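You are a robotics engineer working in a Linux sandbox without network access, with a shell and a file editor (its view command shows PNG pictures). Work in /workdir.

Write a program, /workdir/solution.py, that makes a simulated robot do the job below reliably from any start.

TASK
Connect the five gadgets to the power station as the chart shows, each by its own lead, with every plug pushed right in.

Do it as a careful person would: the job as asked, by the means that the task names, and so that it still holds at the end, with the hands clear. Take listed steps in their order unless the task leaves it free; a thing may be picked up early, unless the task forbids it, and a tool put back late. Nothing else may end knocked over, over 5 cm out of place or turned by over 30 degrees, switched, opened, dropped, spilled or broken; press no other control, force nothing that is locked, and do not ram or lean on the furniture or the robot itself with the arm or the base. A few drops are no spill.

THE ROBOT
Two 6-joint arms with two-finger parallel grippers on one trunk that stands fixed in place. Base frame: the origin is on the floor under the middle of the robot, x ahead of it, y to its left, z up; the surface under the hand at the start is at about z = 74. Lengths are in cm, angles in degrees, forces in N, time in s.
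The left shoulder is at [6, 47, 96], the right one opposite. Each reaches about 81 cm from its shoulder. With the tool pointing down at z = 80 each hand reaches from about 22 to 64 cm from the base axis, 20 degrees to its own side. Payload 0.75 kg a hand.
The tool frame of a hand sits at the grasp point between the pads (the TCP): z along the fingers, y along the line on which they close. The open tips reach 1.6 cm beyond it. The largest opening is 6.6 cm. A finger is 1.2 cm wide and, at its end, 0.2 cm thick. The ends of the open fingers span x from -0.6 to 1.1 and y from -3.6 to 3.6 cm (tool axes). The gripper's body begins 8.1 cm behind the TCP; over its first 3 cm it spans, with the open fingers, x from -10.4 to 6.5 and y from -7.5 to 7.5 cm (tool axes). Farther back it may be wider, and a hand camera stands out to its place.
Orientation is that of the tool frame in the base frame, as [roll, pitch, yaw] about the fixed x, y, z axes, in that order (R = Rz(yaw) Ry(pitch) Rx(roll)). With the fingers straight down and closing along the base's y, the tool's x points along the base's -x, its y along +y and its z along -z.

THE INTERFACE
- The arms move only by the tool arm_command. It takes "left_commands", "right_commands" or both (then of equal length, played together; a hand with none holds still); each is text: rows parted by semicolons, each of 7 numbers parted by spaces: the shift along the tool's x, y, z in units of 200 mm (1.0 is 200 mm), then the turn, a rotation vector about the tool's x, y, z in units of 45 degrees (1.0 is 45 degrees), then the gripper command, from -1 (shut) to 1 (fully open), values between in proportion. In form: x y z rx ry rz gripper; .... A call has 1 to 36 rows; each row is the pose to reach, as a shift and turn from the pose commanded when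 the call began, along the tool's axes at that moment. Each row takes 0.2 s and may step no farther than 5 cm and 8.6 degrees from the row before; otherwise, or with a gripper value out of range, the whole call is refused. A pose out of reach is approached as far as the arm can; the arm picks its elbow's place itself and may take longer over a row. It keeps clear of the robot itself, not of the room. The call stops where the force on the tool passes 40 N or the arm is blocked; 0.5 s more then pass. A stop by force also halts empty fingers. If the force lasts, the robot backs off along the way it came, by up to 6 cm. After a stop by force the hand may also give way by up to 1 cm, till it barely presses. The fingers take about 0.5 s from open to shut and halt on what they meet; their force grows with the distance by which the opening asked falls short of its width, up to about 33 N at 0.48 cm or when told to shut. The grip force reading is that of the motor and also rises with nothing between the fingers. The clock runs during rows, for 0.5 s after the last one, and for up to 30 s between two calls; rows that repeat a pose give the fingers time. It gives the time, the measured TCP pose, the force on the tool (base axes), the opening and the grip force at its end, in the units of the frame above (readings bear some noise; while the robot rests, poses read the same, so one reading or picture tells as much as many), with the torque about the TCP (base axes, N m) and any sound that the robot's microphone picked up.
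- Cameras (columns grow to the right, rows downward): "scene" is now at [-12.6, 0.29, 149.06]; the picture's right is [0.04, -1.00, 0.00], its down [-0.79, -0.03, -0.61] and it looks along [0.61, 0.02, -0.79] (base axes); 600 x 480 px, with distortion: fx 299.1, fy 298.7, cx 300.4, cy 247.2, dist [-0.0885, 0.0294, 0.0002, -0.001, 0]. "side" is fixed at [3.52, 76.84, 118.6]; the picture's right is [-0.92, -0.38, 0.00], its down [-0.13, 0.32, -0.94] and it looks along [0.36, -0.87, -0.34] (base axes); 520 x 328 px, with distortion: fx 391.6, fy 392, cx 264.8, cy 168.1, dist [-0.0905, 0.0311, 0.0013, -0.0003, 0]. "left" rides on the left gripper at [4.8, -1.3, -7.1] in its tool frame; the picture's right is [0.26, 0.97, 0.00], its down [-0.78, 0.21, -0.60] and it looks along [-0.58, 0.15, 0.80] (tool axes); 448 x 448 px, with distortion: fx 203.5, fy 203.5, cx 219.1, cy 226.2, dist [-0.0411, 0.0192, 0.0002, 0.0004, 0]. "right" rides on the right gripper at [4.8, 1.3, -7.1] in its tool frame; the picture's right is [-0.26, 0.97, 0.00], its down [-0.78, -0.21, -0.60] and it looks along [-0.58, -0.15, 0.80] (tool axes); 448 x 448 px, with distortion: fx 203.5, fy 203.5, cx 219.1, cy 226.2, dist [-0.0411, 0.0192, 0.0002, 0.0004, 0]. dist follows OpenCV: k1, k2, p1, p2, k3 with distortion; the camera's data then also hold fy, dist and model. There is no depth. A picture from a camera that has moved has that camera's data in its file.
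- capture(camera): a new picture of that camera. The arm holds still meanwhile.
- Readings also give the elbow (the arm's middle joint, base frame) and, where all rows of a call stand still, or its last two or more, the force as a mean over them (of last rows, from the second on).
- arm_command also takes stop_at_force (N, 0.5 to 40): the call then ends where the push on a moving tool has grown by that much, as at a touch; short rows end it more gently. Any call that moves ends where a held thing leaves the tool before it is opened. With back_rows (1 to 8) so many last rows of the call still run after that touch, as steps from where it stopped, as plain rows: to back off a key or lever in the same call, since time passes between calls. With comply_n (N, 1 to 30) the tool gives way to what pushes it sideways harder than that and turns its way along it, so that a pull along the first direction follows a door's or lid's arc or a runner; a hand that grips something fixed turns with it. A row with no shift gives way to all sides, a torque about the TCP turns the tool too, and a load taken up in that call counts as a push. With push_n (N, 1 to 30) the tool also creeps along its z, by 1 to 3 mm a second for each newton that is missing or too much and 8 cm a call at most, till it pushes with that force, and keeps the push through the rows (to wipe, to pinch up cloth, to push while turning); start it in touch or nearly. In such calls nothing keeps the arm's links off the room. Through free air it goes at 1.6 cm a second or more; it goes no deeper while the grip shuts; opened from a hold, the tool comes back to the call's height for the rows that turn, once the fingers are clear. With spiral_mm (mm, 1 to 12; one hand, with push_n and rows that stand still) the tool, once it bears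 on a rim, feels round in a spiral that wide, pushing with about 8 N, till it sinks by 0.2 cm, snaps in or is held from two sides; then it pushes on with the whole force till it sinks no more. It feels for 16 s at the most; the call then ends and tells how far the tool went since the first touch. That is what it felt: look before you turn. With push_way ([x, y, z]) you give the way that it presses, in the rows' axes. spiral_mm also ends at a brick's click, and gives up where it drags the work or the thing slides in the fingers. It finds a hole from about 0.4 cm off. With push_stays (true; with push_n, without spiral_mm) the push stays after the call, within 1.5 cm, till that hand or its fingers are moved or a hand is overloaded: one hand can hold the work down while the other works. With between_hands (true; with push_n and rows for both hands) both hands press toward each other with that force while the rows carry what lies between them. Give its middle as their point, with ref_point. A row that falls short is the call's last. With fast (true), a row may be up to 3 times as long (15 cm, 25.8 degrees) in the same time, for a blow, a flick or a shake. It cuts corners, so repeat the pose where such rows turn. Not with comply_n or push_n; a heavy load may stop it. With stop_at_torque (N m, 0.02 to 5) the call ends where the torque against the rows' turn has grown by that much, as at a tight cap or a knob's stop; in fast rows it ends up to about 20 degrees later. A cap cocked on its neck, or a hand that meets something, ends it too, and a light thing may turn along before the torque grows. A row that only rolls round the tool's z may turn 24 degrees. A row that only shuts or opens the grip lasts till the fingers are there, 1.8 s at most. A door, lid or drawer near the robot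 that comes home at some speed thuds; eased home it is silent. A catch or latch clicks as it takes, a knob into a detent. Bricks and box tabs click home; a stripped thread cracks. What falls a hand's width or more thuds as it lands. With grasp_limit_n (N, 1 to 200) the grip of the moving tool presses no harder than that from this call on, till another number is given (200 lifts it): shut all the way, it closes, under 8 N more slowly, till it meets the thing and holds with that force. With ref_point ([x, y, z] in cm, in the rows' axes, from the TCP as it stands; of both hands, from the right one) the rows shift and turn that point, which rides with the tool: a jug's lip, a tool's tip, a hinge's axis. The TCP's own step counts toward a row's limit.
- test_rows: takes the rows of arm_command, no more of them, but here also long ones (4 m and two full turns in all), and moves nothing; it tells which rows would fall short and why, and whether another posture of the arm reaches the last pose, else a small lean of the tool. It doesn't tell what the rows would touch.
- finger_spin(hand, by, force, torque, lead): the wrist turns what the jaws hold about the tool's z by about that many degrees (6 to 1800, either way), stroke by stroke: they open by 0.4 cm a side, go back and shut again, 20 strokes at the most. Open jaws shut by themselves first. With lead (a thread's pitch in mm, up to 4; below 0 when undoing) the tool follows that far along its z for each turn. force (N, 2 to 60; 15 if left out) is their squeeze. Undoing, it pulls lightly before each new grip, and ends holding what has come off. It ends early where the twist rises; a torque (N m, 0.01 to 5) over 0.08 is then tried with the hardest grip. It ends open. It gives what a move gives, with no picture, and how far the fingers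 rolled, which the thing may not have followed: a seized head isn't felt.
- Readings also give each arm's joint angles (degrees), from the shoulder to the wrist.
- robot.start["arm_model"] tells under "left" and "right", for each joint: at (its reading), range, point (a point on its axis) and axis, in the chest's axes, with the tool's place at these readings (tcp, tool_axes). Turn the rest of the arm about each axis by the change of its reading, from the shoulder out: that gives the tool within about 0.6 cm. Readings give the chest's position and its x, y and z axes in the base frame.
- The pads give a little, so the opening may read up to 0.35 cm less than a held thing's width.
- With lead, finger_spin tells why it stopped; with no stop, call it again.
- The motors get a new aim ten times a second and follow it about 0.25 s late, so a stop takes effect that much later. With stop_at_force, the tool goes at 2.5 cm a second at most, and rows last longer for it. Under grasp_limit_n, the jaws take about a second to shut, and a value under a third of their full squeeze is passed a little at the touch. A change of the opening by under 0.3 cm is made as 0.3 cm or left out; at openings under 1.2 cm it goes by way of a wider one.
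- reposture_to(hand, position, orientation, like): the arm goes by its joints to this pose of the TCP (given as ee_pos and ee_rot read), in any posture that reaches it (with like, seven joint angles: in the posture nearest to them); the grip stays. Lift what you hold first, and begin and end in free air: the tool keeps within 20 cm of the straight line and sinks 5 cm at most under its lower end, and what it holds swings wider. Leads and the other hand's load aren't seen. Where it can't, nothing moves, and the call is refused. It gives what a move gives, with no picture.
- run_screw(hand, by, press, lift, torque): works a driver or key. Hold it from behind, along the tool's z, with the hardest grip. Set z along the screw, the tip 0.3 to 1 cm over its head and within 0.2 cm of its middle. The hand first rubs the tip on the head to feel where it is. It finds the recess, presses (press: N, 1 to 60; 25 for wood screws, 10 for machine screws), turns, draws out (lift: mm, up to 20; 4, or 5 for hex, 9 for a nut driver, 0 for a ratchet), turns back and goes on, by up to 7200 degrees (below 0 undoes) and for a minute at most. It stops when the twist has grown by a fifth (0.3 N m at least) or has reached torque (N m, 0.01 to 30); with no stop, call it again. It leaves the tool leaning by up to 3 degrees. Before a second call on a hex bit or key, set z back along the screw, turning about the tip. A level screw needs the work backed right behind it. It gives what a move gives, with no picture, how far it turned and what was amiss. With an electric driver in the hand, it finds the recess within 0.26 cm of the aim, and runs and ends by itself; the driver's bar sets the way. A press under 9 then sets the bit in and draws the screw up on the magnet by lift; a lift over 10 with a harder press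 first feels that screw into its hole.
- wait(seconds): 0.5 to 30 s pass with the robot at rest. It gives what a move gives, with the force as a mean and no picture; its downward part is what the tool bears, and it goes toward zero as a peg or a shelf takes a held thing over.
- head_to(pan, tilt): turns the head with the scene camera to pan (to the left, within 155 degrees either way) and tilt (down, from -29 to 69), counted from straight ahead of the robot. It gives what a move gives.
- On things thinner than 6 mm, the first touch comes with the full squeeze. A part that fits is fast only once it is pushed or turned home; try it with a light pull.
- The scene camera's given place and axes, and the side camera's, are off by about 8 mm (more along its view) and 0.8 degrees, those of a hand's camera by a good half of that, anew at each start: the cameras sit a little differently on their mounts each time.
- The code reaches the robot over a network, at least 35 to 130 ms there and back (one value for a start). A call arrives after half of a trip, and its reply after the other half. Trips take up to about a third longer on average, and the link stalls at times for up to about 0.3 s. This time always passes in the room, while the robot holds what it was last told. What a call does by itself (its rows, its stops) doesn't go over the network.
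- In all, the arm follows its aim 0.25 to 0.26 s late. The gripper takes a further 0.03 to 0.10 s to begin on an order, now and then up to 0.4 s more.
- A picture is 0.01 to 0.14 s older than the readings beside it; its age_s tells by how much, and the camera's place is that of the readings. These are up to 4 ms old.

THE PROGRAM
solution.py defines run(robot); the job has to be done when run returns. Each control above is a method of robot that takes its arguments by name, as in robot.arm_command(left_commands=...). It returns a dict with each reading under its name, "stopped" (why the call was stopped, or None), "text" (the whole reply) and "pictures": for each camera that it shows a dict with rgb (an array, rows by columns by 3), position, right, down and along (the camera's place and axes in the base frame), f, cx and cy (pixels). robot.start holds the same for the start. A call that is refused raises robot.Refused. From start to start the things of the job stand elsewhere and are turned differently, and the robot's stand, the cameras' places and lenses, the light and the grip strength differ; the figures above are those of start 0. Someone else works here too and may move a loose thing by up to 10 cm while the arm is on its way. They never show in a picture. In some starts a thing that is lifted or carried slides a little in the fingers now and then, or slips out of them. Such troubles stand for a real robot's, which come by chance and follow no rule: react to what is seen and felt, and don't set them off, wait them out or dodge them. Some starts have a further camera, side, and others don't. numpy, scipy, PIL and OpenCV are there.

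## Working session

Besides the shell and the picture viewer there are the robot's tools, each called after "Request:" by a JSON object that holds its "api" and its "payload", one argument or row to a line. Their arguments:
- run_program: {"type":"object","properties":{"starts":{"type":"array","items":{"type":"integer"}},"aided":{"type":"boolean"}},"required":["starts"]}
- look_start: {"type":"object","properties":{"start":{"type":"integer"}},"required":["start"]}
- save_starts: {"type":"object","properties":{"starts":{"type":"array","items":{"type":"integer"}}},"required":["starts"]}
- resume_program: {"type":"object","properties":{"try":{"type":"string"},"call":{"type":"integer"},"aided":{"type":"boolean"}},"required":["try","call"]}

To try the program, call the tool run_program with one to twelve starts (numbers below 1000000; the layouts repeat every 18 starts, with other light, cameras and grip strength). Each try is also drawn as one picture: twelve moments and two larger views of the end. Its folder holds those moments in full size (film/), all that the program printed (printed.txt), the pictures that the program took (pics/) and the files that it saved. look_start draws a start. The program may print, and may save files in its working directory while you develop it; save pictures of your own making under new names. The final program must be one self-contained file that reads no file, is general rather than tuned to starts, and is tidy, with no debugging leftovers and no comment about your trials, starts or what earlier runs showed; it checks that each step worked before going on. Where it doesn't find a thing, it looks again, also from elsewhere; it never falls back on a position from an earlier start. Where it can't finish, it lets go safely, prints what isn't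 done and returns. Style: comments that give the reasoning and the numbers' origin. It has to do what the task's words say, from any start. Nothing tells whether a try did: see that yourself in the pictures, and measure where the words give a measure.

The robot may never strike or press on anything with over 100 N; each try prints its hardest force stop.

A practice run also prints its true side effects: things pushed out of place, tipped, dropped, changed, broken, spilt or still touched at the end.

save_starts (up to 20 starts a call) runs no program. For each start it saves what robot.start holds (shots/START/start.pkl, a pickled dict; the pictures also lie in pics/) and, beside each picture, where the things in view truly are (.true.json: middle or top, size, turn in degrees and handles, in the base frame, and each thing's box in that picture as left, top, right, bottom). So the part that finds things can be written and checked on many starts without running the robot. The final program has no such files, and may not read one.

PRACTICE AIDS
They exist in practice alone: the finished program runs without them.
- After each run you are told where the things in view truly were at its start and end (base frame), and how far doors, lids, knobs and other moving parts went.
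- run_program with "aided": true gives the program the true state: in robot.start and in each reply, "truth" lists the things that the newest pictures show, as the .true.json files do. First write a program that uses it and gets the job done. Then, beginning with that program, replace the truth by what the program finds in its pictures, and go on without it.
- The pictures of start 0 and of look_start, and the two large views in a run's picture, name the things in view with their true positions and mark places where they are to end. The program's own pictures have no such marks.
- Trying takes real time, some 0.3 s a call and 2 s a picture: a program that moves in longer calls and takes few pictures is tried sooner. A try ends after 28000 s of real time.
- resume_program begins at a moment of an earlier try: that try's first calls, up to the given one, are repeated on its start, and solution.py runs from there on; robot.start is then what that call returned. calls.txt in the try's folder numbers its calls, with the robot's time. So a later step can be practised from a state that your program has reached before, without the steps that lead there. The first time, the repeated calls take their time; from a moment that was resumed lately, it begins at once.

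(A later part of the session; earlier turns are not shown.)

```bash
cd /workdir; cat src/a_geom.py src/b_things.py src/c_view.py
```

```text
"""Connects five gadgets to the power station as the chart shows.

Lengths are in cm, forces in N and angles in degrees, except in rotation vectors.
Unless said otherwise, places are in the frame of the board that carries everything:
origin in the middle of its top, x away from the robot, y to the left, z up.
"""
import itertools

import cv2
import numpy as np
from scipy.optimize import least_squares, linear_sum_assignment
from scipy.spatial.transform import Rotation

X, Y, Z = AXES = np.eye(3)


class Setback(Exception):
    """A step did not work; it can be tried again after a fresh look."""


# ------------------------------------------------------------------ geometry

def unit(v):
    v = np.asarray(v, float)
    return v / np.maximum(np.linalg.norm(v, axis=-1, keepdims=True), 1e-9)


def norm(v):
    return float(np.linalg.norm(v))


def turn(vector):
    return Rotation.from_rotvec(vector).as_matrix()


def about(axis, degrees):
    return turn(axis * np.radians(degrees))


def pose(axes=AXES, place=(0, 0, 0)):
    T = np.eye(4)
    T[:3, :3], T[:3, 3] = axes, place
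    return T


def at(x, y, z):
    return pose(AXES, (x, y, z))


def inv(T):
    return pose(T[:3, :3].T, -T[:3, :3].T @ T[:3, 3])


def apply(T, points):
    return np.asarray(points, float) @ T[:3, :3].T + T[:3, 3]


def moved(T, step):
    """T shifted by step[:3] and turned about its own origin by step[3:]."""
    return pose(turn(step[3:]) @ T[:3, :3], T[:3, 3] + step[:3])


def by(x, y, z):
    """A step that only shifts."""
    return np.array([x, y, z, 0, 0, 0.0])


def step_to(A, B):
    """The step that moves pose A to pose B."""
    return np.r_[B[:3, 3] - A[:3, 3], Rotation.from_matrix(B[:3, :3] @ A[:3, :3].T).as_rotvec()]


def squared_up(axes):
    u, _, v = np.linalg.svd(np.asarray(axes, float))
    return u @ v


def heading(T):
    return float(np.degrees(np.arctan2(T[1, 0], T[0, 0])))


def hand_axes(tilt, yaw=0.0):
    """Fingers down, closing across the heading yaw, their tips tilted towards it."""
    return about(Z, yaw) @ about(Y, -tilt) @ np.diag([-1.0, 1.0, -1.0])


def spread(shift, degrees, lever=(0, 0, 0), axes=AXES):
    """Covariance of a step, from deviations along and about the given axes.

    lever leads from the point about which the thing may turn to its origin.
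    """
    sigma = np.r_[np.broadcast_to(shift, 3), np.radians(np.broadcast_to(degrees, 3))]
    A = np.eye(6)
    A[:3, 3:] = np.cross(AXES, lever).T
    A = A @ np.kron(np.eye(2), axes) * np.maximum(sigma, 1e-4)
    return A @ A.T


# ---------------------------------------------------------------- the things
# All sizes were measured on the kit, by fitting its edges in many pictures at once.

# An edge is sought as a step in a weighted sum of log R, G, B that is larger inside the
# thing than around it. Weights that sum to about zero are blind to shadows.
LIGHT = np.ones(3) / 3
CONTRAST = {
    'blue': (-.7, 0, .7), 'orange': (.9, 0, -.7), 'green': (-1, 1, 0), 'pink': (.4, -1.1, .7),
    'grey': (-.9, 0, .7), 'dark': (-.6, -.2, .2), 'wood': (1, 0, -1), 'glass': (-.6, .1, .6),
    'yellow': (.5, .5, -1), 'black': (-.9, 0, .5), 'purple': (0, -.8, .8),
    'red': (.7, -.9, 0), 'white': (-.3, 0, .9)}

BOARD_HALF = (20.0, 37.0)
BOARD_THICKNESS = 0.9
TABLE_Z = 74.0              # in the base frame, from the robot's description

# The housings stand in cradles that are open to the front: x and y of the middle of the
# front face, (depth, width, height), edge radius, colour, and the plug that they take.
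HOUSINGS = {
    'station': (7.95, 3.0, (11.0, 21.0, 8.45), 0.49, 'dark', 'wide'),
    'speaker': (13.35, 30.55, (5.5, 9.0, 7.52), 0.75, 'blue', 'flat'),
    'clock': (14.35, 20.05, (4.5, 7.78, 7.52), 0.63, 'orange', 'flat'),
    'fan': (12.85, -12.95, (6.0, 6.63, 4.58), 0.69, 'green', 'barrel'),
    'night light': (12.25, -22.45, (6.6, 6.66, 4.69), 0.61, 'pink', 'barrel'),
    'battery': (8.85, -31.95, (10.0, 6.86, 4.08), 0.72, 'grey', 'flat')}
TOPS = {'fan': 10.2, 'night light': 9.2}    # with the head and the dome on them
PORT_PITCH, PORT_Z, SOCKET_Z = 3.8, 3.2, 2.2

LEADS = ('red', 'yellow', 'black', 'white', 'purple')
CORD_LENGTH = 37.5
# A plug's frame: origin in the middle of its body, x towards its nose, y across its width.
BODY_LENGTH, SLEEVE_LENGTH, SLEEVE_RADII = 2.6, 0.9, (0.32, 0.24)
# kind: body (width, height, edge radius), nose (length, width, height, edge radius),
# and the opening that the gripper reads when it holds the body.
PLUGS = {
    'wide': ((1.7, 0.9, 0.3), (0.9, 1.2, 0.45, 0.03), 1.59),
    'flat': ((1.3, 0.8, 0.25), (0.7, 0.83, 0.26, 0.12), 1.19),
    'barrel': ((1.2, 1.2, 0.45), (1.0, 0.55, 0.55, 0.27), 1.08)}

# One finger in the tool frame, y counted outward from its pad; triangulated from the hand's
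# camera at several openings. First its outline as (from, to, inward, samples), then two
# convex hulls that cover it.
FINGER_EDGES = (((0.55, 0.22, 1.28), (1.32, 1.56, -2.2), (-1, -0.3, -0.3), 12),
                ((0.19, 0.17, 1.57), (-0.32, 0.15, 1.56), (0, 1, -1), 3),
                ((-0.66, 0.15, 1.28), (-2.41, 0.56, -4.85), (0, 1, 0), 16))
FINGER_HULLS = (
    np.array([[0.48, 0.15, 1.6], [-0.58, 0.05, 1.6], [0.48, 0, 1.6], [-2.5, 0.55, -5.2],
              [1.55, 1.9, -3.2], [1.9, 0.6, -5.2]]),
    np.array([[1.55, 1.9, -3.2], [1.7, 2.8, -3.6], [1.9, 3.4, -4.3], [2.0, 3.6, -5.2],
              [2.2, 4.6, -8.0], [1.9, 0.5, -5.2], [-2.5, 0.5, -5.2], [-2.5, 0.9, -8.1],
              [1.9, 0.8, -8.1]]))
# The face of the gripper's body that is nearest the fingers, from the robot's description.
PALM = np.array(list(itertools.product(np.linspace(-10.4, 6.5, 7), np.linspace(-7.5, 7.5, 7), [-8.1])))
FINGERTIP = np.array([0, 0, 1.6])
WRIST = np.array([0, 0, -20.0])
FULL_OPENING = 6.6


def line(a, b, inward, contrast, count):
    """Samples of an edge, one a row: point, direction, inward direction, contrast."""
    a, b = np.asarray(a, float), np.asarray(b, float)
    rest = np.r_[unit(b - a), inward, contrast]
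    return np.c_[np.linspace(a, b, count), np.tile(rest, (count, 1))]


def rectangle(middle, u, v, contrast, count):
    """The edges of a flat rectangle with half sides u and v, short of its corners."""
    return np.vstack([line(middle + s * a - 0.6 * b, middle + s * a + 0.6 * b, -s * unit(a),
                           contrast, count) for a, b in ((u, v), (v, u)) for s in (1, -1)])


def outline(middle, size, radius, eye, contrast, spacing=0.45, most=7):
    """The silhouette of a box with rounded edges, as seen from eye."""
    core = np.maximum(np.asarray(size) / 2 - radius, 1e-3)
    edges = []
    for k, sa, sb in itertools.product(range(3), (1, -1), (1, -1)):
        a, b = (k + 1) % 3, (k + 2) % 3
        p = middle + sa * core[a] * AXES[a] + sb * core[b] * AXES[b]
        out = unit((p - eye)[a] * AXES[b] - (p - eye)[b] * AXES[a])
        if out[a] * sa * out[b] * sb >= 0:
            out = out * np.sign(out[a] * sa + out[b] * sb)
            reach = 0.85 * core[k] * AXES[k]
            count = int(np.clip(2 * core[k] / spacing, 2, most))
            edges.append(line(p + radius * out - reach, p + radius * out + reach, -out,
                              contrast, count))
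    return np.vstack(edges)


def corner_arcs(size, radius, eye, contrast, count=16):
    """The parts of that silhouette that run round the box's corners."""
    first = unit(np.cross(eye, X + 0.01 * Y))
    out = np.array([about(unit(eye), 360 * (k + 0.5) / count) @ first for k in range(count)])
    points = np.sign(out) * (np.asarray(size) / 2 - radius) + radius * out
    return np.c_[points, np.cross(unit(eye), out), -out, np.tile(contrast, (count, 1))]


def placed(edges, T):
    R = T[:3, :3].T
    return np.c_[apply(T, edges[:, :3]), edges[:, 3:6] @ R, edges[:, 6:9] @ R, edges[:, 9:]]


def crossings(eye, points, middle, size):
    """Whether each ray from eye through a point meets a box, and if so before the point."""
    ray = points - eye
    ray = np.where(np.abs(ray) < 1e-6, 1e-6, ray)
    a, b = (middle - size / 2 - eye) / ray, (middle + size / 2 - eye) / ray
    enter, leave = np.minimum(a, b).max(1), np.maximum(a, b).min(1)
    meets = (enter < leave) & (enter > 0)
    return meets, meets & (enter < 0.97)


class Housing:
    """The station or a gadget. Its frame has its origin at the foot of its front face."""

    def __init__(self, name):
        x, y, size, self.radius, self.colour, self.kind = HOUSINGS[name]
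        self.name, self.pose, self.size = name, at(x, y, 0), np.array(size)
        self.middle, self.top = self.size * (0.5, 0, 0.5), TOPS.get(name, size[2])

    def mouth(self, port=3):
        """A socket's place. Port 1 is the leftmost; a gadget's one socket is in the middle."""
        return np.array([0, (3 - port) * PORT_PITCH, PORT_Z if self.kind == 'wide' else SOCKET_Z])

    def edges(self, eye):
        edges = [outline(self.middle, self.size, self.radius, eye, CONTRAST[self.colour],
                         most=14 if self.kind == 'wide' else 7)]
        if self.name == 'clock':        # its display
            edges.append(rectangle(5.4 * Z, 3.156 * Y, 1.532 * Z, CONTRAST['glass'], 5))
        if norm(eye) > 50:              # from so far, a socket is no more than a pixel or two
            return np.vstack(edges)
        if self.kind == 'wide':         # each port is a dark hole in a light frame
            for port in range(1, 6):
                edges += [rectangle(self.mouth(port), 1.305 * Y, 0.853 * Z, 0.7 * LIGHT, 4),
                          rectangle(self.mouth(port), 0.655 * Y, 0.26 * Z, -0.7 * LIGHT, 3)]
        elif self.kind == 'flat':
            edges.append(rectangle(self.mouth(), 0.433 * Y, 0.153 * Z, -0.7 * LIGHT, 3))
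        else:
            rim = np.array([about(X, a) @ Y for a in range(0, 360, 30)])
            edges.append(np.c_[self.mouth() + 0.282 * rim, np.cross(rim, X), -rim,
                               np.tile(-0.7 * LIGHT, (len(rim), 1))])
        return np.vstack(edges)


class Kit:
    """The board with the housings on it."""

    def __init__(self):
        self.housings = [Housing(name) for name in HOUSINGS]
        self.station, *self.gadgets = self.housings

    def hides(self, eye, points, margin=-0.45):
        """Which points lie behind a housing, or with a margin above zero, near its outline."""
        hidden = np.zeros(len(points), bool)
        for housing in self.housings:
            local = inv(housing.pose)
            hidden |= crossings(apply(local, eye), apply(local, points), housing.middle,
                                housing.size + 2 * margin)[1 if margin < 0 else 0]
        return hidden

    def edges(self, eye):
        (dx, dy), wood = BOARD_HALF, CONTRAST['wood']
        edges = [line((-18, s * dy, 0), (12, s * dy, 0), -s * Y, wood, 12) for s in (1, -1)]
        edges.append(line((-dx, -35, 0), (-dx, 35, 0), X, wood, 20))
        edges += [placed(h.edges(apply(inv(h.pose), eye)), h.pose) for h in self.housings]
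        edges = np.vstack(edges)
        return edges[~self.hides(eye, edges[:, :3])]

    def clear_of(self, tool, opening):
        """Whether a hand keeps 0.4 cm off every housing."""
        fingers = np.vstack(FINGER_HULLS) + opening / 2 * Y
        hand = np.vstack([PALM, fingers, fingers * (1, -1, 1)])
        for housing in self.housings:
            points = apply(inv(housing.pose) @ tool, hand)
            over = np.all(np.abs(points - housing.middle)[:, :2] < housing.size[:2] / 2 + 0.4, 1)
            if np.any(points[over, 2] < housing.top + 0.4):
                return False
        return True


def finger_edges(opening):
    edges = []
    for mirror in ((1, 1, 1), (1, -1, 1)):
        for a, b, inward, count in FINGER_EDGES:
            a, b = (a + opening / 2 * Y) * mirror, (b + opening / 2 * Y) * mirror
            edges.append(line(a, b, np.multiply(inward, mirror), -LIGHT, count))
    return np.vstack(edges)


def plug_edges(kind, colour, eye, with_nose=True):
    """A plug's silhouette: body, the cord's tapering sleeve, and the metal nose."""
    (width, height, radius), nose, _ = PLUGS[kind]
    size, contrast = np.array([BODY_LENGTH, width, height]), CONTRAST[colour]
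    body = np.vstack([outline(np.zeros(3), size, radius, eye, contrast, spacing=0.2, most=9),
                      corner_arcs(size, radius, eye, contrast)])
    root, end = -BODY_LENGTH / 2 * X, -(BODY_LENGTH / 2 + SLEEVE_LENGTH) * X
    sleeve_box = (root + end) / 2, np.array([SLEEVE_LENGTH, 0.66, 0.66])
    body = body[~crossings(eye, body[:, :3], *sleeve_box)[0]]
    side = unit(np.cross(X, eye))
    rest = [line(root - 0.1 * X + s * SLEEVE_RADII[0] * side, end + s * SLEEVE_RADII[1] * side,
                 -s * side, contrast, 5) for s in (1, -1)]
    middle = (BODY_LENGTH + nose[0]) / 2 * X
    if colour == 'white':       # it makes no edge against its nose
        body = body[~crossings(eye, body[:, :3], middle, np.add(nose[:3], 0.1))[0]]
    if with_nose:
        rest.append(outline(middle, nose[:3], nose[3], eye, CONTRAST['grey'], spacing=0.2))
    rest = np.vstack(rest)
    return np.vstack([body, rest[~crossings(eye, rest[:, :3], np.zeros(3), size + 0.06)[0]]])


def box_corners(middle, size):
    return middle + np.array(list(itertools.product((-0.5, 0.5), repeat=3))) * size


# ------------------------------------------------------------------ pictures

def sample(image, uv):
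    """The image's values at any array of pixel places."""
    uv = np.asarray(uv, np.float32)
    count = uv.size // 2
    table = np.zeros((-(-count // 1024) * 1024, 2), np.float32)
    table[:count] = uv.reshape(-1, 2)
    out = cv2.remap(image, table.reshape(-1, 1024, 2), None, cv2.INTER_LINEAR,
                    borderMode=cv2.BORDER_REPLICATE)
    return out.reshape((-1,) + image.shape[2:])[:count].reshape(uv.shape[:-1] + image.shape[2:])


def camera_pose(picture):
    axes = np.array([picture['right'], picture['down'], picture['along']]).T
    return pose(squared_up(axes), picture['position'])


class Fit:
    """A pose found in a picture, its covariance, and how many edge samples agree with it."""

    def __init__(self, found, cov, agreeing, visible):
        self.pose, self.cov, self.agreeing, self.visible = found, cov, agreeing, visible
        self.share = agreeing / max(visible, 1)


class View:
    """A picture, its camera's pose, and a mask of what the hand hides in it."""

    def __init__(self, picture):
        self.rgb = np.asarray(picture['rgb'])[:, :, :3]
        self.focal = np.array([picture['f'], picture.get('fy', picture['f'])])
        self.centre = np.array([picture['cx'], picture['cy']])
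        self.distortion = np.array(picture.get('dist', np.zeros(5)), float)
        self.given = self.camera = camera_pose(picture)
        # The offset of 20 grey levels keeps the grain of dark parts from making edges.
        self.log = np.log(cv2.GaussianBlur(self.rgb.astype(np.float32), (0, 0), 0.7) + 20)
        self.hidden = np.zeros(self.rgb.shape[:2], np.uint8)

    def project(self, points, limit=9.0):
        """Pixel places of points in the camera's frame."""
        xy = np.clip(points[..., :2] / np.maximum(points[..., 2:], 0.5), -30, 30)
        x, y = xy[..., 0], xy[..., 1]
        k1, k2, p1, p2, k3 = self.distortion
        r2 = np.minimum(x * x + y * y, limit)
        scale = 1 + r2 * (k1 + r2 * (k2 + r2 * k3))
        return np.stack([x * scale + 2 * p1 * x * y + p2 * (r2 + 2 * x * x),
                         y * scale + p1 * (r2 + 2 * y * y) + 2 * p2 * x * y],
                        -1) * self.focal + self.centre

    def pixels(self, points):
        return self.project(apply(inv(self.camera), points))

    def shows(self, uv):
        inside = np.all((uv > 3) & (uv < np.array(self.hidden.shape[::-1]) - 4), -1)
        return inside & (sample(self.hidden, uv) == 0)

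    def hide(self, hull, margin, hidden=1):
        """Masks or unmasks a convex thing, given by its corners in the camera's frame."""
        share = np.linspace(0, 1, 4)[:, None, None, None]
        points = (hull[:, None] + (hull[None] - hull[:, None]) * share).reshape(-1, 3)
        corners = cv2.convexHull(np.round(self.project(points, 1.2)).astype(np.int32))
        cv2.fillConvexPoly(self.hidden, corners, hidden)
        cv2.polylines(self.hidden, [corners], True, hidden, 2 * margin + 1)

    def lay_out(self, model, T):
        """The model's edges at pose T, with their pixel places and inward normals."""
        relative = inv(self.camera) @ T
        edges = model(inv(relative)[:3, 3])
        seen = placed(edges, relative)
        uv = self.project(seen[:, :3])
        along = unit(self.project(seen[:, :3] + 0.02 * seen[:, 3:6]) - uv)
        normal = np.c_[-along[:, 1], along[:, 0]]
        inward = self.project(seen[:, :3] + 0.02 * seen[:, 6:9]) - uv
        normal *= np.sign(np.sum(normal * inward, 1))[:, None]
        ahead = seen[:, 2] > 2
        return edges[ahead], uv[ahead], normal[ahead]

    def nearest_steps(self, uv, normal, contrast, reach):
        """Offset and height of the best step within reach pixels along each normal."""
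        offset = np.arange(-reach - 1.5, reach + 1.6, 0.5)
        strip = sample(self.log, uv[:, None] + offset[None, :, None] * normal[:, None])
        profile = np.einsum('nkc,nc->nk', strip, contrast)
        rise, offset = profile[:, 4:] - profile[:, :-4], offset[2:-2]
        k = 1 + np.argmax((rise * (1 - 0.4 * (offset / reach) ** 2))[:, 1:-1], 1)
        i = np.arange(len(k))
        k = (k + (rise[i, k + 1] > rise[i, k]) * (k < len(offset) - 2)
             - (rise[i, k - 1] > rise[i, k]) * (k > 1))
        a, b, c = rise[i, k - 1], rise[i, k], rise[i, k + 1]
        peak = (b >= a) & (b >= c)
        return offset[k] + 0.25 * (a - c) / np.minimum(a - 2 * b + c, -1e-6) * peak, b * peak

    def fit(self, model, guess, cov, reaches=(4, 3, 2), start=None):
        """Moves a model from its guessed pose onto the picture's edges (a Kalman update).

        Edges are good to about 0.3 pixels, but neighbours err alike, so each counts as 0.7.
        """
        prior = information = np.linalg.inv(cov)
        step = np.zeros(6) if start is None else step_to(guess, start)
        for reach in reaches:
            edges, uv, normal = self.lay_out(model, moved(guess, step))
            visible = self.shows(uv) if len(uv) else np.zeros(0, bool)
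            if visible.sum() < 4:
                return Fit(guess, cov, 0, 0)
            offset, height = self.nearest_steps(uv, normal, edges[:, 9:], reach)
            use = visible & (height > 0.06)
            points, normal = edges[use, :3], normal[use]
            found = uv[use] + offset[use, None] * normal

            def misses(s):
                return np.sum((self.pixels(apply(moved(guess, s), points)) - found) * normal, 1)

            for _ in range(3):
                miss = misses(step)
                J = np.array([(misses(step + 1e-4 * d) - miss) / 1e-4 for d in np.eye(6)]).T
                weight = (np.minimum(height[use] / 0.2, 1) / 0.7) ** 2 / (1 + (4 * miss / reach) ** 2)
                information = prior + J.T @ (J * weight[:, None])
                step = step - np.linalg.solve(information, J.T @ (weight * miss) + prior @ step)
        agreeing = int(np.sum(np.abs(misses(step)) < 0.8))
        return Fit(moved(guess, step), np.linalg.inv(information), agreeing, int(visible.sum()))

    def search(self, model, guess, cov, tries=4000, keep=4, reaches=(8, 6, 4, 3, 2)):
        """Like fit, for a guess that may be far off: it starts from the best of many poses."""
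        edges, uv, normal = self.lay_out(model, guess)
        if len(edges) < 4:
            return Fit(guess, cov, 0, 0)
        steps = np.random.default_rng(0).multivariate_normal(np.zeros(6), cov, tries)
        smooth, scores = cv2.GaussianBlur(self.log, (0, 0), 1.5), []
        arms = edges[:, :3] @ guess[:3, :3].T
        for part in np.array_split(steps, max(tries // 500, 1)):
            points = arms @ turn(part[:, 3:]).transpose(0, 2, 1) + part[:, None, :3]
            uv = self.pixels(points + guess[:3, 3])
            rise = np.sum((sample(smooth, uv + 3 * normal) - sample(smooth, uv - 3 * normal))
                          * edges[:, 9:], -1)
            scores.append(np.sum(np.clip(rise, -0.1, 0.3) * self.shows(uv), 1))
        best = steps[np.argsort(-np.concatenate(scores))[:keep]]
        fits = [self.fit(model, guess, cov, reaches, moved(guess, s)) for s in best]
        return max(fits, key=lambda f: f.agreeing)
```

```bash
cd /workdir; cat src/d_arm.py src/e_plugs.py src/f_plug.py
```

```text
# ------------------------------------------------------------------ the arms

JOINTS = [0, 1, 3, 4, 5, 6]     # the third reading is no joint
# Joint stiffness in N m per radian, from how far the tool trails its command under load.
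STIFFNESS = np.array([170, 220, 260, 100, 155, 40.0])
# What is fitted for an arm, with its likely size: six joint zero errors (degrees), a shift
# of the shoulder, and a shift of the finger model on the wrist.
ERROR_MEAN = np.r_[np.zeros(9), 0.14, 0, 0.2]
ERROR_SIGMA = np.r_[np.full(6, 3.0), 1.5, 1.5, 1.0, 0.08, 0.08, 0.08]
# Upper arm and forearm add up to 60.6 cm; a nearly straight arm steers poorly.
LONGEST_REACH = 58.5
TILTS = np.arange(0, 38)        # beyond these, the hand's camera would come near the board


class Arm:
    """One arm, with the calibration that turns its readings into true poses."""

    def __init__(self, job, side):
        start = job.robot.start
        self.job, self.side, self.sign = job, side, 1 if side == 'left' else -1
        self.model = start['arm_model'][side]
        self.chest = pose(squared_up(np.array(start['chest axes']).T), start['chest position'])
        self.shoulder = apply(self.chest, self.model['point'][1])
        self.errors = ERROR_MEAN.copy()
        self.take_readings(start)
        self.command, self.opening = self.reading, FULL_OPENING
        self.given_mount = self.mount = inv(self.reading) @ camera_pose(start['pictures'][side])
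        self.parked = False
        self.plug = self.held = None    # what it holds, and that plug's pose in the tool's frame

    def take_readings(self, reply):
        def read(name):
            return np.array(reply[f'{self.side}_{name}'], float)

        axes = Rotation.from_euler('xyz', read('ee_rot'), degrees=True).as_matrix()
        self.reading = pose(axes, read('ee_pos'))
        self.angles = read('joint angles')[JOINTS]
        self.force = read('wrist_force')
        self.gap = float(read('finger_gap'))

    # -- kinematics, in the base frame

    def chain(self, angles):
        """The tool's pose, and each joint's axis and a point on it."""
        T, axes, points = self.chest, [], []
        for k, angle in zip(JOINTS, angles):
            axis, point = unit(self.model['axis'][k]), np.array(self.model['point'][k])
            axes.append(T[:3, :3] @ axis)
            points.append(apply(T, point))
            R = about(axis, angle - self.model['at'][k])
            T = T @ pose(R, point - R @ point)
        tool = pose(squared_up(np.array(self.model['tool_axes']).T), self.model['tcp'])
        return T @ tool, np.array(axes), np.array(points)

    def angles_for(self, target):
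        angles, scale = self.angles.copy(), np.array([1, 1, 1, 20, 20, 20])
        for _ in range(25):
            T, axes, points = self.chain(angles)
            J = np.c_[np.cross(axes, T[:3, 3] - points), axes].T * scale[:, None]
            change = np.linalg.solve(J.T @ J + np.eye(6), J.T @ (step_to(T, target) * scale))
            angles += np.degrees(change) / max(1, norm(change) / 0.4)
            if norm(change) < 1e-3:
                break
        return angles

    def correction(self, angles, errors):
        return at(*errors[6:9]) @ self.chain(angles + errors[:6])[0] @ inv(self.chain(angles)[0])

    def truly(self, reading, angles, errors=None):
        errors = self.errors if errors is None else errors
        return self.correction(angles, errors) @ reading @ at(*errors[9:])

    def give(self, point, force):
        """The step by which a command has to lead for the arm to press so at a tool point."""
        T, axes, points = self.chain(self.angles)
        levers = np.cross(axes, apply(T, point) - points) / 100
        R = self.job.board[:3, :3]
        bend = levers @ (R @ force) / STIFFNESS
        return np.r_[bend @ np.cross(axes, T[:3, 3] - points) @ R, bend @ axes @ R]

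    # -- poses in the board's frame

    def tool(self):
        return inv(self.job.board) @ self.truly(self.reading, self.angles)

    def reading_for(self, target):
        wanted = reading = self.job.board @ target @ at(*-self.errors[9:])
        for _ in range(2):
            reading = inv(self.correction(self.angles_for(reading), self.errors)) @ wanted
        return reading

    def to_shoulder(self, wrists):
        return apply(inv(self.job.board), self.shoulder + self.errors[6:9]) - wrists

    def within_reach(self, target, reach=LONGEST_REACH - 2):
        """The target, drawn level towards the shoulder as far as it has to be."""
        way = self.to_shoulder(apply(target, WRIST))
        return at(*max(norm(way) - reach, 0) * unit(way * (1, 1, 0))) @ target

    def strain(self, places, margin=0.0):
        """The cost of having the fingertips at each place (x, y, z, yaw) with each of TILTS.

        Tilting draws the wrist back and so adds reach, but the pads then cover less of a plug.
        """
        x, y, z, yaw = np.moveaxis(np.asarray(places, float)[..., None], -2, 0)
        length, yaw, tilt = norm(FINGERTIP - WRIST), np.radians(yaw), np.radians(TILTS)
        back = length * np.sin(tilt)
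        wrists = np.stack([x - back * np.cos(yaw), y - back * np.sin(yaw),
                           z + length * np.cos(tilt)], -1)
        spare = LONGEST_REACH - margin - np.linalg.norm(self.to_shoulder(wrists), axis=-1)
        return np.where(spare < 0, np.inf, np.abs(TILTS - 15) / 15 + np.maximum(3 - spare, 0) ** 2 / 4)

    # -- moving

    def send(self, commands, opening=None, pace=3.0, rest=1, **options):
        """Plays a path of commanded poses. Tells whether it ran to its end."""
        self.opening = self.opening if opening is None else opening
        grip = np.clip(2 * self.opening / FULL_OPENING - 1, -1, 1)
        path, last = [], self.command
        for command in commands:
            step = step_to(last, command)
            count = int(max(norm(step[:3]) / pace, np.degrees(norm(step[3:])) / 7)) + 1
            path += [moved(last, step * (k + 1) / count) for k in range(count)]
            last = command
        path += [last] * rest
        self.parked = False
        for first in range(0, len(path), 36):
            part = path[first:first + 36]
            rows = [step_to(np.eye(4), inv(self.command) @ T) for T in part]
            text = ';'.join(' '.join(f'{v:.5f}' for v in (*r[:3] / 20, *r[3:] * 4 / np.pi, grip))
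                            for r in rows)
            reply = self.job.call('arm_command', **{f'{self.side}_commands': text}, **options)
            self.take_readings(reply)
            self.command = part[-1]
            if reply['stopped']:
                self.command = self.reading
                return False
        return True

    def move(self, *targets, **how):
        """Goes through true poses in free air; the tool may come to rest 1 cm off."""
        if not self.send([self.reading_for(T) for T in targets], **how):
            raise Setback(f'the {self.side} arm was stopped on its way')

    def stepped(self, command, step):
        """A command with a step added that is given in the board's axes."""
        R = self.job.board[:3, :3]
        return moved(command, np.r_[R @ step[:3], R @ step[3:]])

    def shift(self, step, **how):
        return self.send([self.stepped(self.command, step)], **how)

    def nudge(self, target, gain=1.0, **how):
        """Adds what is still missing to the command, which takes out sag and friction."""
        if not self.shift(step_to(self.tool(), target) * gain, **how):
            raise Setback(f'the {self.side} arm met something')

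    def set_opening(self, opening, **options):
        self.send([], opening, rest=3, **options)

    def bear_down(self, drop, force):
        """Lowers the tool by drop and presses it on the board. Returns the press as a step."""
        press = self.give(FINGERTIP, -force * Z)
        if not self.shift(by(0, 0, -drop) + press, pace=0.4, rest=3):
            raise Setback(f'the {self.side} hand met something on the board')
        return press

    def rise(self, height):
        tool = self.tool()
        if tool[2, 3] < height - 1:
            self.move(self.within_reach(at(0, 0, height - tool[2, 3]) @ tool, LONGEST_REACH + 1))

    def park(self):
        """Out to its own side, clear of the other arm and of the head's view."""
        if not self.parked:
            self.send([pose(hand_axes(0), (28, 40 * self.sign, 98))], FULL_OPENING, pace=4)
            self.parked = True

    # -- seeing

    def look(self):
        view = self.job.picture(self.side)
        view.reading, view.angles, view.gap = view.given @ inv(self.given_mount), self.angles, self.gap
        self.place_view(view)
        return view

    def place_view(self, view):
        view.tool = inv(self.job.board) @ self.truly(view.reading, view.angles)
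        view.camera = view.tool @ self.mount
        self.hide_fingers(view, (1, -1))

    def hide_fingers(self, view, sides):
        view.hidden[:] = 0
        for hull, side in itertools.product(FINGER_HULLS, sides):
            view.hide(apply(inv(self.mount), (hull + view.gap / 2 * Y) * (1, side, 1)), 2)

    def fit_mount(self, views):
        """Finds the camera's true place on the hand from the outline of the fingers."""
        fingers, cov = np.eye(4), spread(0.55, 0.35, lever=-self.given_mount[:3, 3])
        for k, view in enumerate(views):
            view.camera = self.given_mount
            view.hidden[:] = 0
            model = lambda eye, gap=view.gap: finger_edges(gap)
            found = view.fit(model, fingers, cov) if k else view.search(model, fingers, cov, 12000)
            if found.share < 0.6:
                return False
            fingers, cov = found.pose, found.cov
        self.mount = inv(fingers) @ self.given_mount
        return True

    def fit_errors(self, views):
        """Fits the errors to the cameras' poses that the board's edges gave.

        Returns each view's misfit in units of what the model leaves, 0.08 cm and 0.3 degrees.
        """
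        scale = np.r_[np.full(3, 1 / 0.08), np.full(3, 1 / np.radians(0.3))]

        def misfits(errors):
            return np.array([step_to(self.truly(v.reading, v.angles, errors) @ self.mount,
                                     self.job.board @ v.measured) * scale for v in views])

        def residuals(errors):
            miss = misfits(errors)
            size = np.linalg.norm(miss, axis=1, keepdims=True)
            soft = miss / (1 + (size / 3) ** 2) ** 0.3      # one wrong view must not rule
            return np.r_[soft.ravel(), (errors - ERROR_MEAN) / ERROR_SIGMA]

        self.errors = least_squares(residuals, self.errors, x_scale=ERROR_SIGMA, max_nfev=20).x
        return np.linalg.norm(misfits(self.errors), axis=1)


# ------------------------------------------------------------- finding plugs

# (log R/G, log B/G) of each lead less that of the board's wood. Taken against the wood,
# these hardly change with the light or a camera's colour cast.
HUES = {'red': (0.87, 0.27), 'yellow': (-0.01, -0.9), 'purple': (0.16, 1.08),
        'black': (-0.2, 0.39), 'white': (-0.2, 0.39)}


def ramp(value, zero, one):
    return np.clip((value - zero) / (one - zero), 0, 1)


def on_board(points, margin=0.0):
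    return np.all(np.abs(points[..., :2]) < np.array(BOARD_HALF) - margin, -1)


class Colours:
    """How much each pixel of a view looks like each lead, from 0 to 1."""

    def __init__(self, view, kit):
        self.view = view
        height, width = view.hidden.shape
        uv = np.stack(np.meshgrid(np.arange(width), np.arange(height)), -1).astype(np.float32)
        lens = np.array([[view.focal[0], 0, view.centre[0]], [0, view.focal[1], view.centre[1]],
                         [0, 0, 1]])
        xy = cv2.undistortPoints(uv.reshape(-1, 1, 2), lens, view.distortion).reshape(-1, 2)
        rays, eye = np.c_[xy, np.ones(len(xy))] @ view.camera[:3, :3].T, view.camera[:3, 3]
        ground = eye + rays * (eye[2] / np.maximum(-rays[:, 2:], 1e-3))
        free = (on_board(ground, -14) & (ground[:, 0] < 13) & ~kit.hides(eye, ground, 0.4)
                & (view.hidden.ravel() == 0))
        self.ground, self.free = ground.reshape(height, width, 3), free.reshape(height, width)
        wood = self.free & on_board(self.ground, 0.3)
        log = np.log(cv2.GaussianBlur(view.rgb.astype(np.float32), (0, 0), 0.7) + 6)
        hue = log[..., ::2] - log[..., 1:2]
        self.hue = hue - (np.median(hue[wood], 0) if wood.sum() > 500 else (0.22, -0.4))
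        # Black and white differ in brightness alone: against their surroundings, black is
        # about 1.1 darker in log G and white 0.35 brighter. The grey table has their hue.
        grey = np.clip(40 * log[..., 1], 0, 255).astype(np.uint8)
        window = 2 * int(np.clip(2.5 * view.focal[0] / eye[2], 8, 50)) + 1
        grey[~self.free] = np.median(grey[self.free]) if self.free.any() else 0
        self.lighter = log[..., 1] - cv2.medianBlur(grey, window) / 40
        self.wood, self.maps = wood, {}

    def of(self, colour):
        if colour not in self.maps:
            hue = np.array(HUES[colour], np.float32)
            share = self.hue @ hue / (hue @ hue)
            aside = np.linalg.norm(self.hue - np.clip(share, -0.5, 2)[..., None] * hue, axis=-1)
            likeness = ramp(share, 0.2, 0.75)
            if colour == 'black':       # its sides mirror the wood, but are darker than shadows
                likeness = ramp(np.minimum(share, 1) - 0.8 * self.lighter, 0.6, 1.1)
                likeness *= ramp(self.lighter + 0.2 * ~self.wood, -0.2, -0.45)
            elif colour == 'white':
                likeness *= ramp(self.lighter - 0.45 * ~self.wood, -0.4, -0.2)
                # Where purple blurs into wood, the mixture is grey too.
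                likeness *= ramp(cv2.dilate(self.hue[..., 1], np.ones((5, 5))), 0.7, 0.55)
            likeness *= ramp(aside / np.maximum(share, 1), 0.32, 0.16)
            self.maps[colour] = (likeness * self.free).astype(np.float32)
        return self.maps[colour]

    def from_above(self, image, middle, half, per_cm, height=0.5):
        """The image laid onto a level plane, and the place of each of its cells."""
        steps = np.arange(-half, half + 1e-6, 1 / per_cm)
        cells = np.stack(np.meshgrid(middle[0] + steps, middle[1] + steps, [height],
                                     indexing='ij'), -1)[:, :, 0]
        ahead = apply(inv(self.view.camera), cells)[..., 2] > 2
        uv = self.view.pixels(cells)
        return sample(image, uv) * (ahead & self.view.shows(uv)), cells

    def all_but(self, colour):
        return np.max([self.of(other) for other in LEADS if other != colour], 0)


def lying(kind, x, y, yaw, on_edge=False):
    width, height, _ = PLUGS[kind][0]
    return pose(about(Z, yaw) @ about(X, 90 * on_edge), (x, y, (width if on_edge else height) / 2))


def likeness(colours, colour, kind, T, shifts=np.zeros((1, 3))):
    """How well a plug at T, shifted by each of shifts, matches: colour inside, none outside."""
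    view, image = colours.view, colours.of(colour)
    eye = apply(inv(T), view.camera[:3, 3])
    edges = placed(plug_edges(kind, colour, eye, False), T)
    gap = max(0.13, 1.1 * norm(eye) / view.focal[0])        # just over a pixel
    cord = apply(T, np.outer([-1.6, -2.0, -2.4, -2.8], X))
    core = apply(T, np.outer([-0.8, -0.3, 0.3, 0.8], X))

    def mean(points):
        return sample(image, view.pixels(points + shifts[:, None])).mean(1)

    border = mean(edges[:, :3] + gap * edges[:, 6:9]) - mean(edges[:, :3] - gap * edges[:, 6:9])
    return 0.7 * border + 0.15 * mean(cord) + 0.15 * mean(core)


class Sighting:
    def __init__(self, kind, on_edge, found, score):
        self.kind, self.on_edge, self.pose, self.score = kind, on_edge, found, score


def lying_spread(T, shift, yaw):
    """A plug lies flat, give or take a cord under it."""
    return spread((shift, shift, 0.06), (4, 2, yaw), axes=about(Z, heading(T)))


def spot_plugs(colours, colour, kinds, middle, half):
    """For each thick patch of the colour within half of middle, what it may be, best first."""
    view, per_cm = colours.view, 10
    above, cells = colours.from_above(colours.of(colour), middle, half, per_cm)
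    patch = (cv2.GaussianBlur(above, (0, 0), 1) > 0.45).astype(np.uint8)
    thickness = cv2.GaussianBlur(cv2.distanceTransform(patch, cv2.DIST_L2, 5), (0, 0), 2) / per_cm
    # What is much thicker than a plug is the table, the floor or the robot's trunk.
    thickness *= cv2.distanceTransform((thickness < 1.3).astype(np.uint8), cv2.DIST_L2, 5) > 3 * per_cm
    patches = []
    for _ in range(4):
        k = np.unravel_index(np.argmax(thickness), thickness.shape)
        if thickness[k] < 0.28:         # a cord is 0.175 to either side, a plug at least 0.4
            break
        place = cells[k]
        thickness[np.linalg.norm(cells - place, axis=-1) < 1.4] = 0
        grid = np.arange(-1, 1.01, 0.167)
        shifts = np.array(list(itertools.product(grid, grid, [0])))
        turned = [(likeness(colours, colour, kinds[0], lying(kinds[0], *place[:2], yaw), shifts)
                   .max(), yaw) for yaw in range(-180, 180, 15)]
        sightings = []
        for kind, on_edge in itertools.product(kinds, (False, True)):
            if on_edge and kind == 'barrel':
                continue
            tried = []
            for _, yaw in sorted(turned, reverse=True)[:4]:
                T = lying(kind, *place[:2], yaw, on_edge)
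                scores = likeness(colours, colour, kind, T, shifts)
                tried.append((scores.max(), at(*shifts[np.argmax(scores)]) @ T))
            T = max(tried, key=lambda t: t[0])[1]
            model = lambda eye: plug_edges(kind, colour, eye)
            reach = max(0.25 * view.focal[0] / norm(place - view.camera[:3, 3]), 2)
            found = view.fit(model, T, lying_spread(T, 0.3, 10), (reach, 2, 2))
            score = 0.7 * likeness(colours, colour, kind, found.pose)[0] + 0.3 * found.share
            # Plugs are rarely on edge; shadows on the grey table can pass for black or white.
            score -= 0.05 * on_edge + 0.2 * (colour in ('black', 'white') and not on_board(place))
            sightings.append(Sighting(kind, on_edge, found.pose, score))
        patches.append(sorted(sightings, key=lambda s: -s.score))
    patches.sort(key=lambda p: -p[0].score)
    return [p for k, p in enumerate(patches)
            if all(norm(p[0].pose[:3, 3] - q[0].pose[:3, 3]) > 1 for q in patches[:k])]




def match(plugs, patches, least, slack):
    """Pairs a lead's plugs with patches: each plug with its sighting, if it has one.

    A sighting may score a little under its patch's best, as the kinds look much alike;
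    being near the plug's last place counts too.
    """
    best = [[next(s for s in patch if s.kind == plug.kind) for patch in patches] for plug in plugs]
    gain = np.zeros((len(plugs), len(patches)))
    for i, k in np.ndindex(*gain.shape):
        seen, last = best[i][k], plugs[i].pose
        if seen.score > max(least, patches[k][0].score - slack):
            gain[i, k] = seen.score - (0.05 if last is None else
                                       0.01 * min(norm((seen.pose - last)[:2, 3]), 10))
    return [(plugs[i], best[i][k]) for i, k in zip(*linear_sum_assignment(-gain)) if gain[i, k]]



def room_map(view, kit, per_cm=4):
    """A function that tells how far places on the board are from cords, plugs and edges.

    From the head a cord is one pixel wide and too pale for its hue to tell, so anything counts
    that stands out from its surroundings by more than the wood's grain does.
    """
    around = np.log(cv2.medianBlur(np.ascontiguousarray(view.rgb), 7).astype(np.float32) + 20)
    change = view.log - cv2.GaussianBlur(around, (0, 0), 0.7)
    marks = np.linalg.norm(change - 0.82 * change.mean(2, keepdims=True), axis=2)
    xs, ys = (np.arange(-half, half, 1 / per_cm) for half in BOARD_HALF)
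    cells = np.stack(np.meshgrid(xs, ys, [0.3], indexing='ij'), -1)[:, :, 0]
    busy = (sample(marks, view.pixels(cells)) > 0.045) & on_board(cells, 2)
    busy |= kit.hides(view.camera[:3, 3], cells.reshape(-1, 3), 0).reshape(busy.shape)
    room = cv2.distanceTransform((~busy).astype(np.uint8), cv2.DIST_L2, 5) / per_cm
    return lambda points: sample(room, (points[..., ::-1] + BOARD_HALF[::-1]) * per_cm)

# Points along a plug and the first of its cord, which other cords have to keep off.
SPINE = np.array([-2.4, -1.2, 0, 1.2, 2.2])


class Plug:
    def __init__(self, colour, housing, port=3):
        self.colour, self.kind, self.housing, self.port = colour, housing.kind, housing, port
        self.name = f'{colour} {"wide" if self.kind == "wide" else "small"} plug'
        (self.width, self.height, _), self.nose, self.held_gap = PLUGS[self.kind]
        self.tip = (BODY_LENGTH / 2 + self.nose[0]) * X
        self.pose = None        # where it was last seen
        self.state = 'loose'    # or 'started', with its nose in its socket, or 'home'
        self.on_edge = False
        self.mate = None        # the lead's other end
        self.setbacks = self.carried = 0

    @property
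    def socket(self):
        return self.housing.pose @ at(*self.housing.mouth(self.port))

    @property
    def home(self):
        return self.socket @ at(-BODY_LENGTH / 2, 0, 0)

    def edges(self, with_nose=True):
        return lambda eye: plug_edges(self.kind, self.colour, eye, with_nose)

    def socket_edges(self, eye):
        """Its housing's edges in its socket's frame."""
        mouth = self.housing.mouth(self.port)
        return placed(self.housing.edges(eye + mouth), at(*-mouth))

    def hide_in(self, view, place, margin=2):
        """Masks the plug at that place, with the first of its cord."""
        relative = inv(view.camera) @ place
        for middle, size in ((0 * X, (BODY_LENGTH, self.width, self.height)),
                             (self.tip - self.nose[0] / 2 * X, self.nose[:3]),
                             (-2 * X, (1.6, 0.6, 0.6))):
            corners = apply(relative, box_corners(middle, size))
            if corners[:, 2].min() > 1:
                view.hide(corners, margin)


def tail(place):
    return apply(place, -(BODY_LENGTH / 2 + SLEEVE_LENGTH) * X)[:2]


def cord_course(a, b):
    """Roughly where a cord comes to lie between plugs at poses a and b.

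    It is stiff enough to spread into a parabola that bulges towards the robot.
    """
    a, b = tail(a), tail(b)
    t = np.linspace(0, 1, 60)[:, None]
    for depth in np.arange(20, 0, -0.5):
        course = a + (b - a) * t - 4 * depth * t * (1 - t) * (1, 0)
        if np.linalg.norm(np.diff(course, axis=0), axis=1).sum() < CORD_LENGTH:
            break
    return course


def outside(course, points):
    """How far points lie outside the loop that a cord forms with the housings; inside is < 0."""
    loop = np.vstack([(20, course[0, 1]), course, (20, course[-1, 1])]).astype(np.float32)
    return -np.array([cv2.pointPolygonTest(loop, tuple(map(float, p[:2])), True) for p in points])


def distance(points, others):
    if not len(others):
        return np.inf
    return np.linalg.norm(points[:, None] - others[None], axis=-1).min()


def cords_near(colours, plug):
    """Points at which cords show within 6 cm of a lying plug, in that plug's frame."""
    view = colours.view
    hidden = view.hidden.copy()
    plug.hide_in(view, plug.pose, 4)
    others, cells = colours.from_above(colours.all_but(plug.colour), plug.pose[:2, 3], 6, 5)
    own, _ = colours.from_above(colours.of(plug.colour), plug.pose[:2, 3], 6, 5)
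    view.hidden = hidden
    local = apply(inv(level(plug.pose)), cells)[..., :2]
    own *= np.abs(local[..., 1]) > -0.6 - 0.6 * local[..., 0]    # not the cord that leaves it
    return local[np.maximum(others, own) > 0.5]


def level(place, height=0.0):
    return pose(about(Z, heading(place)), (*place[:2, 3], height))
```

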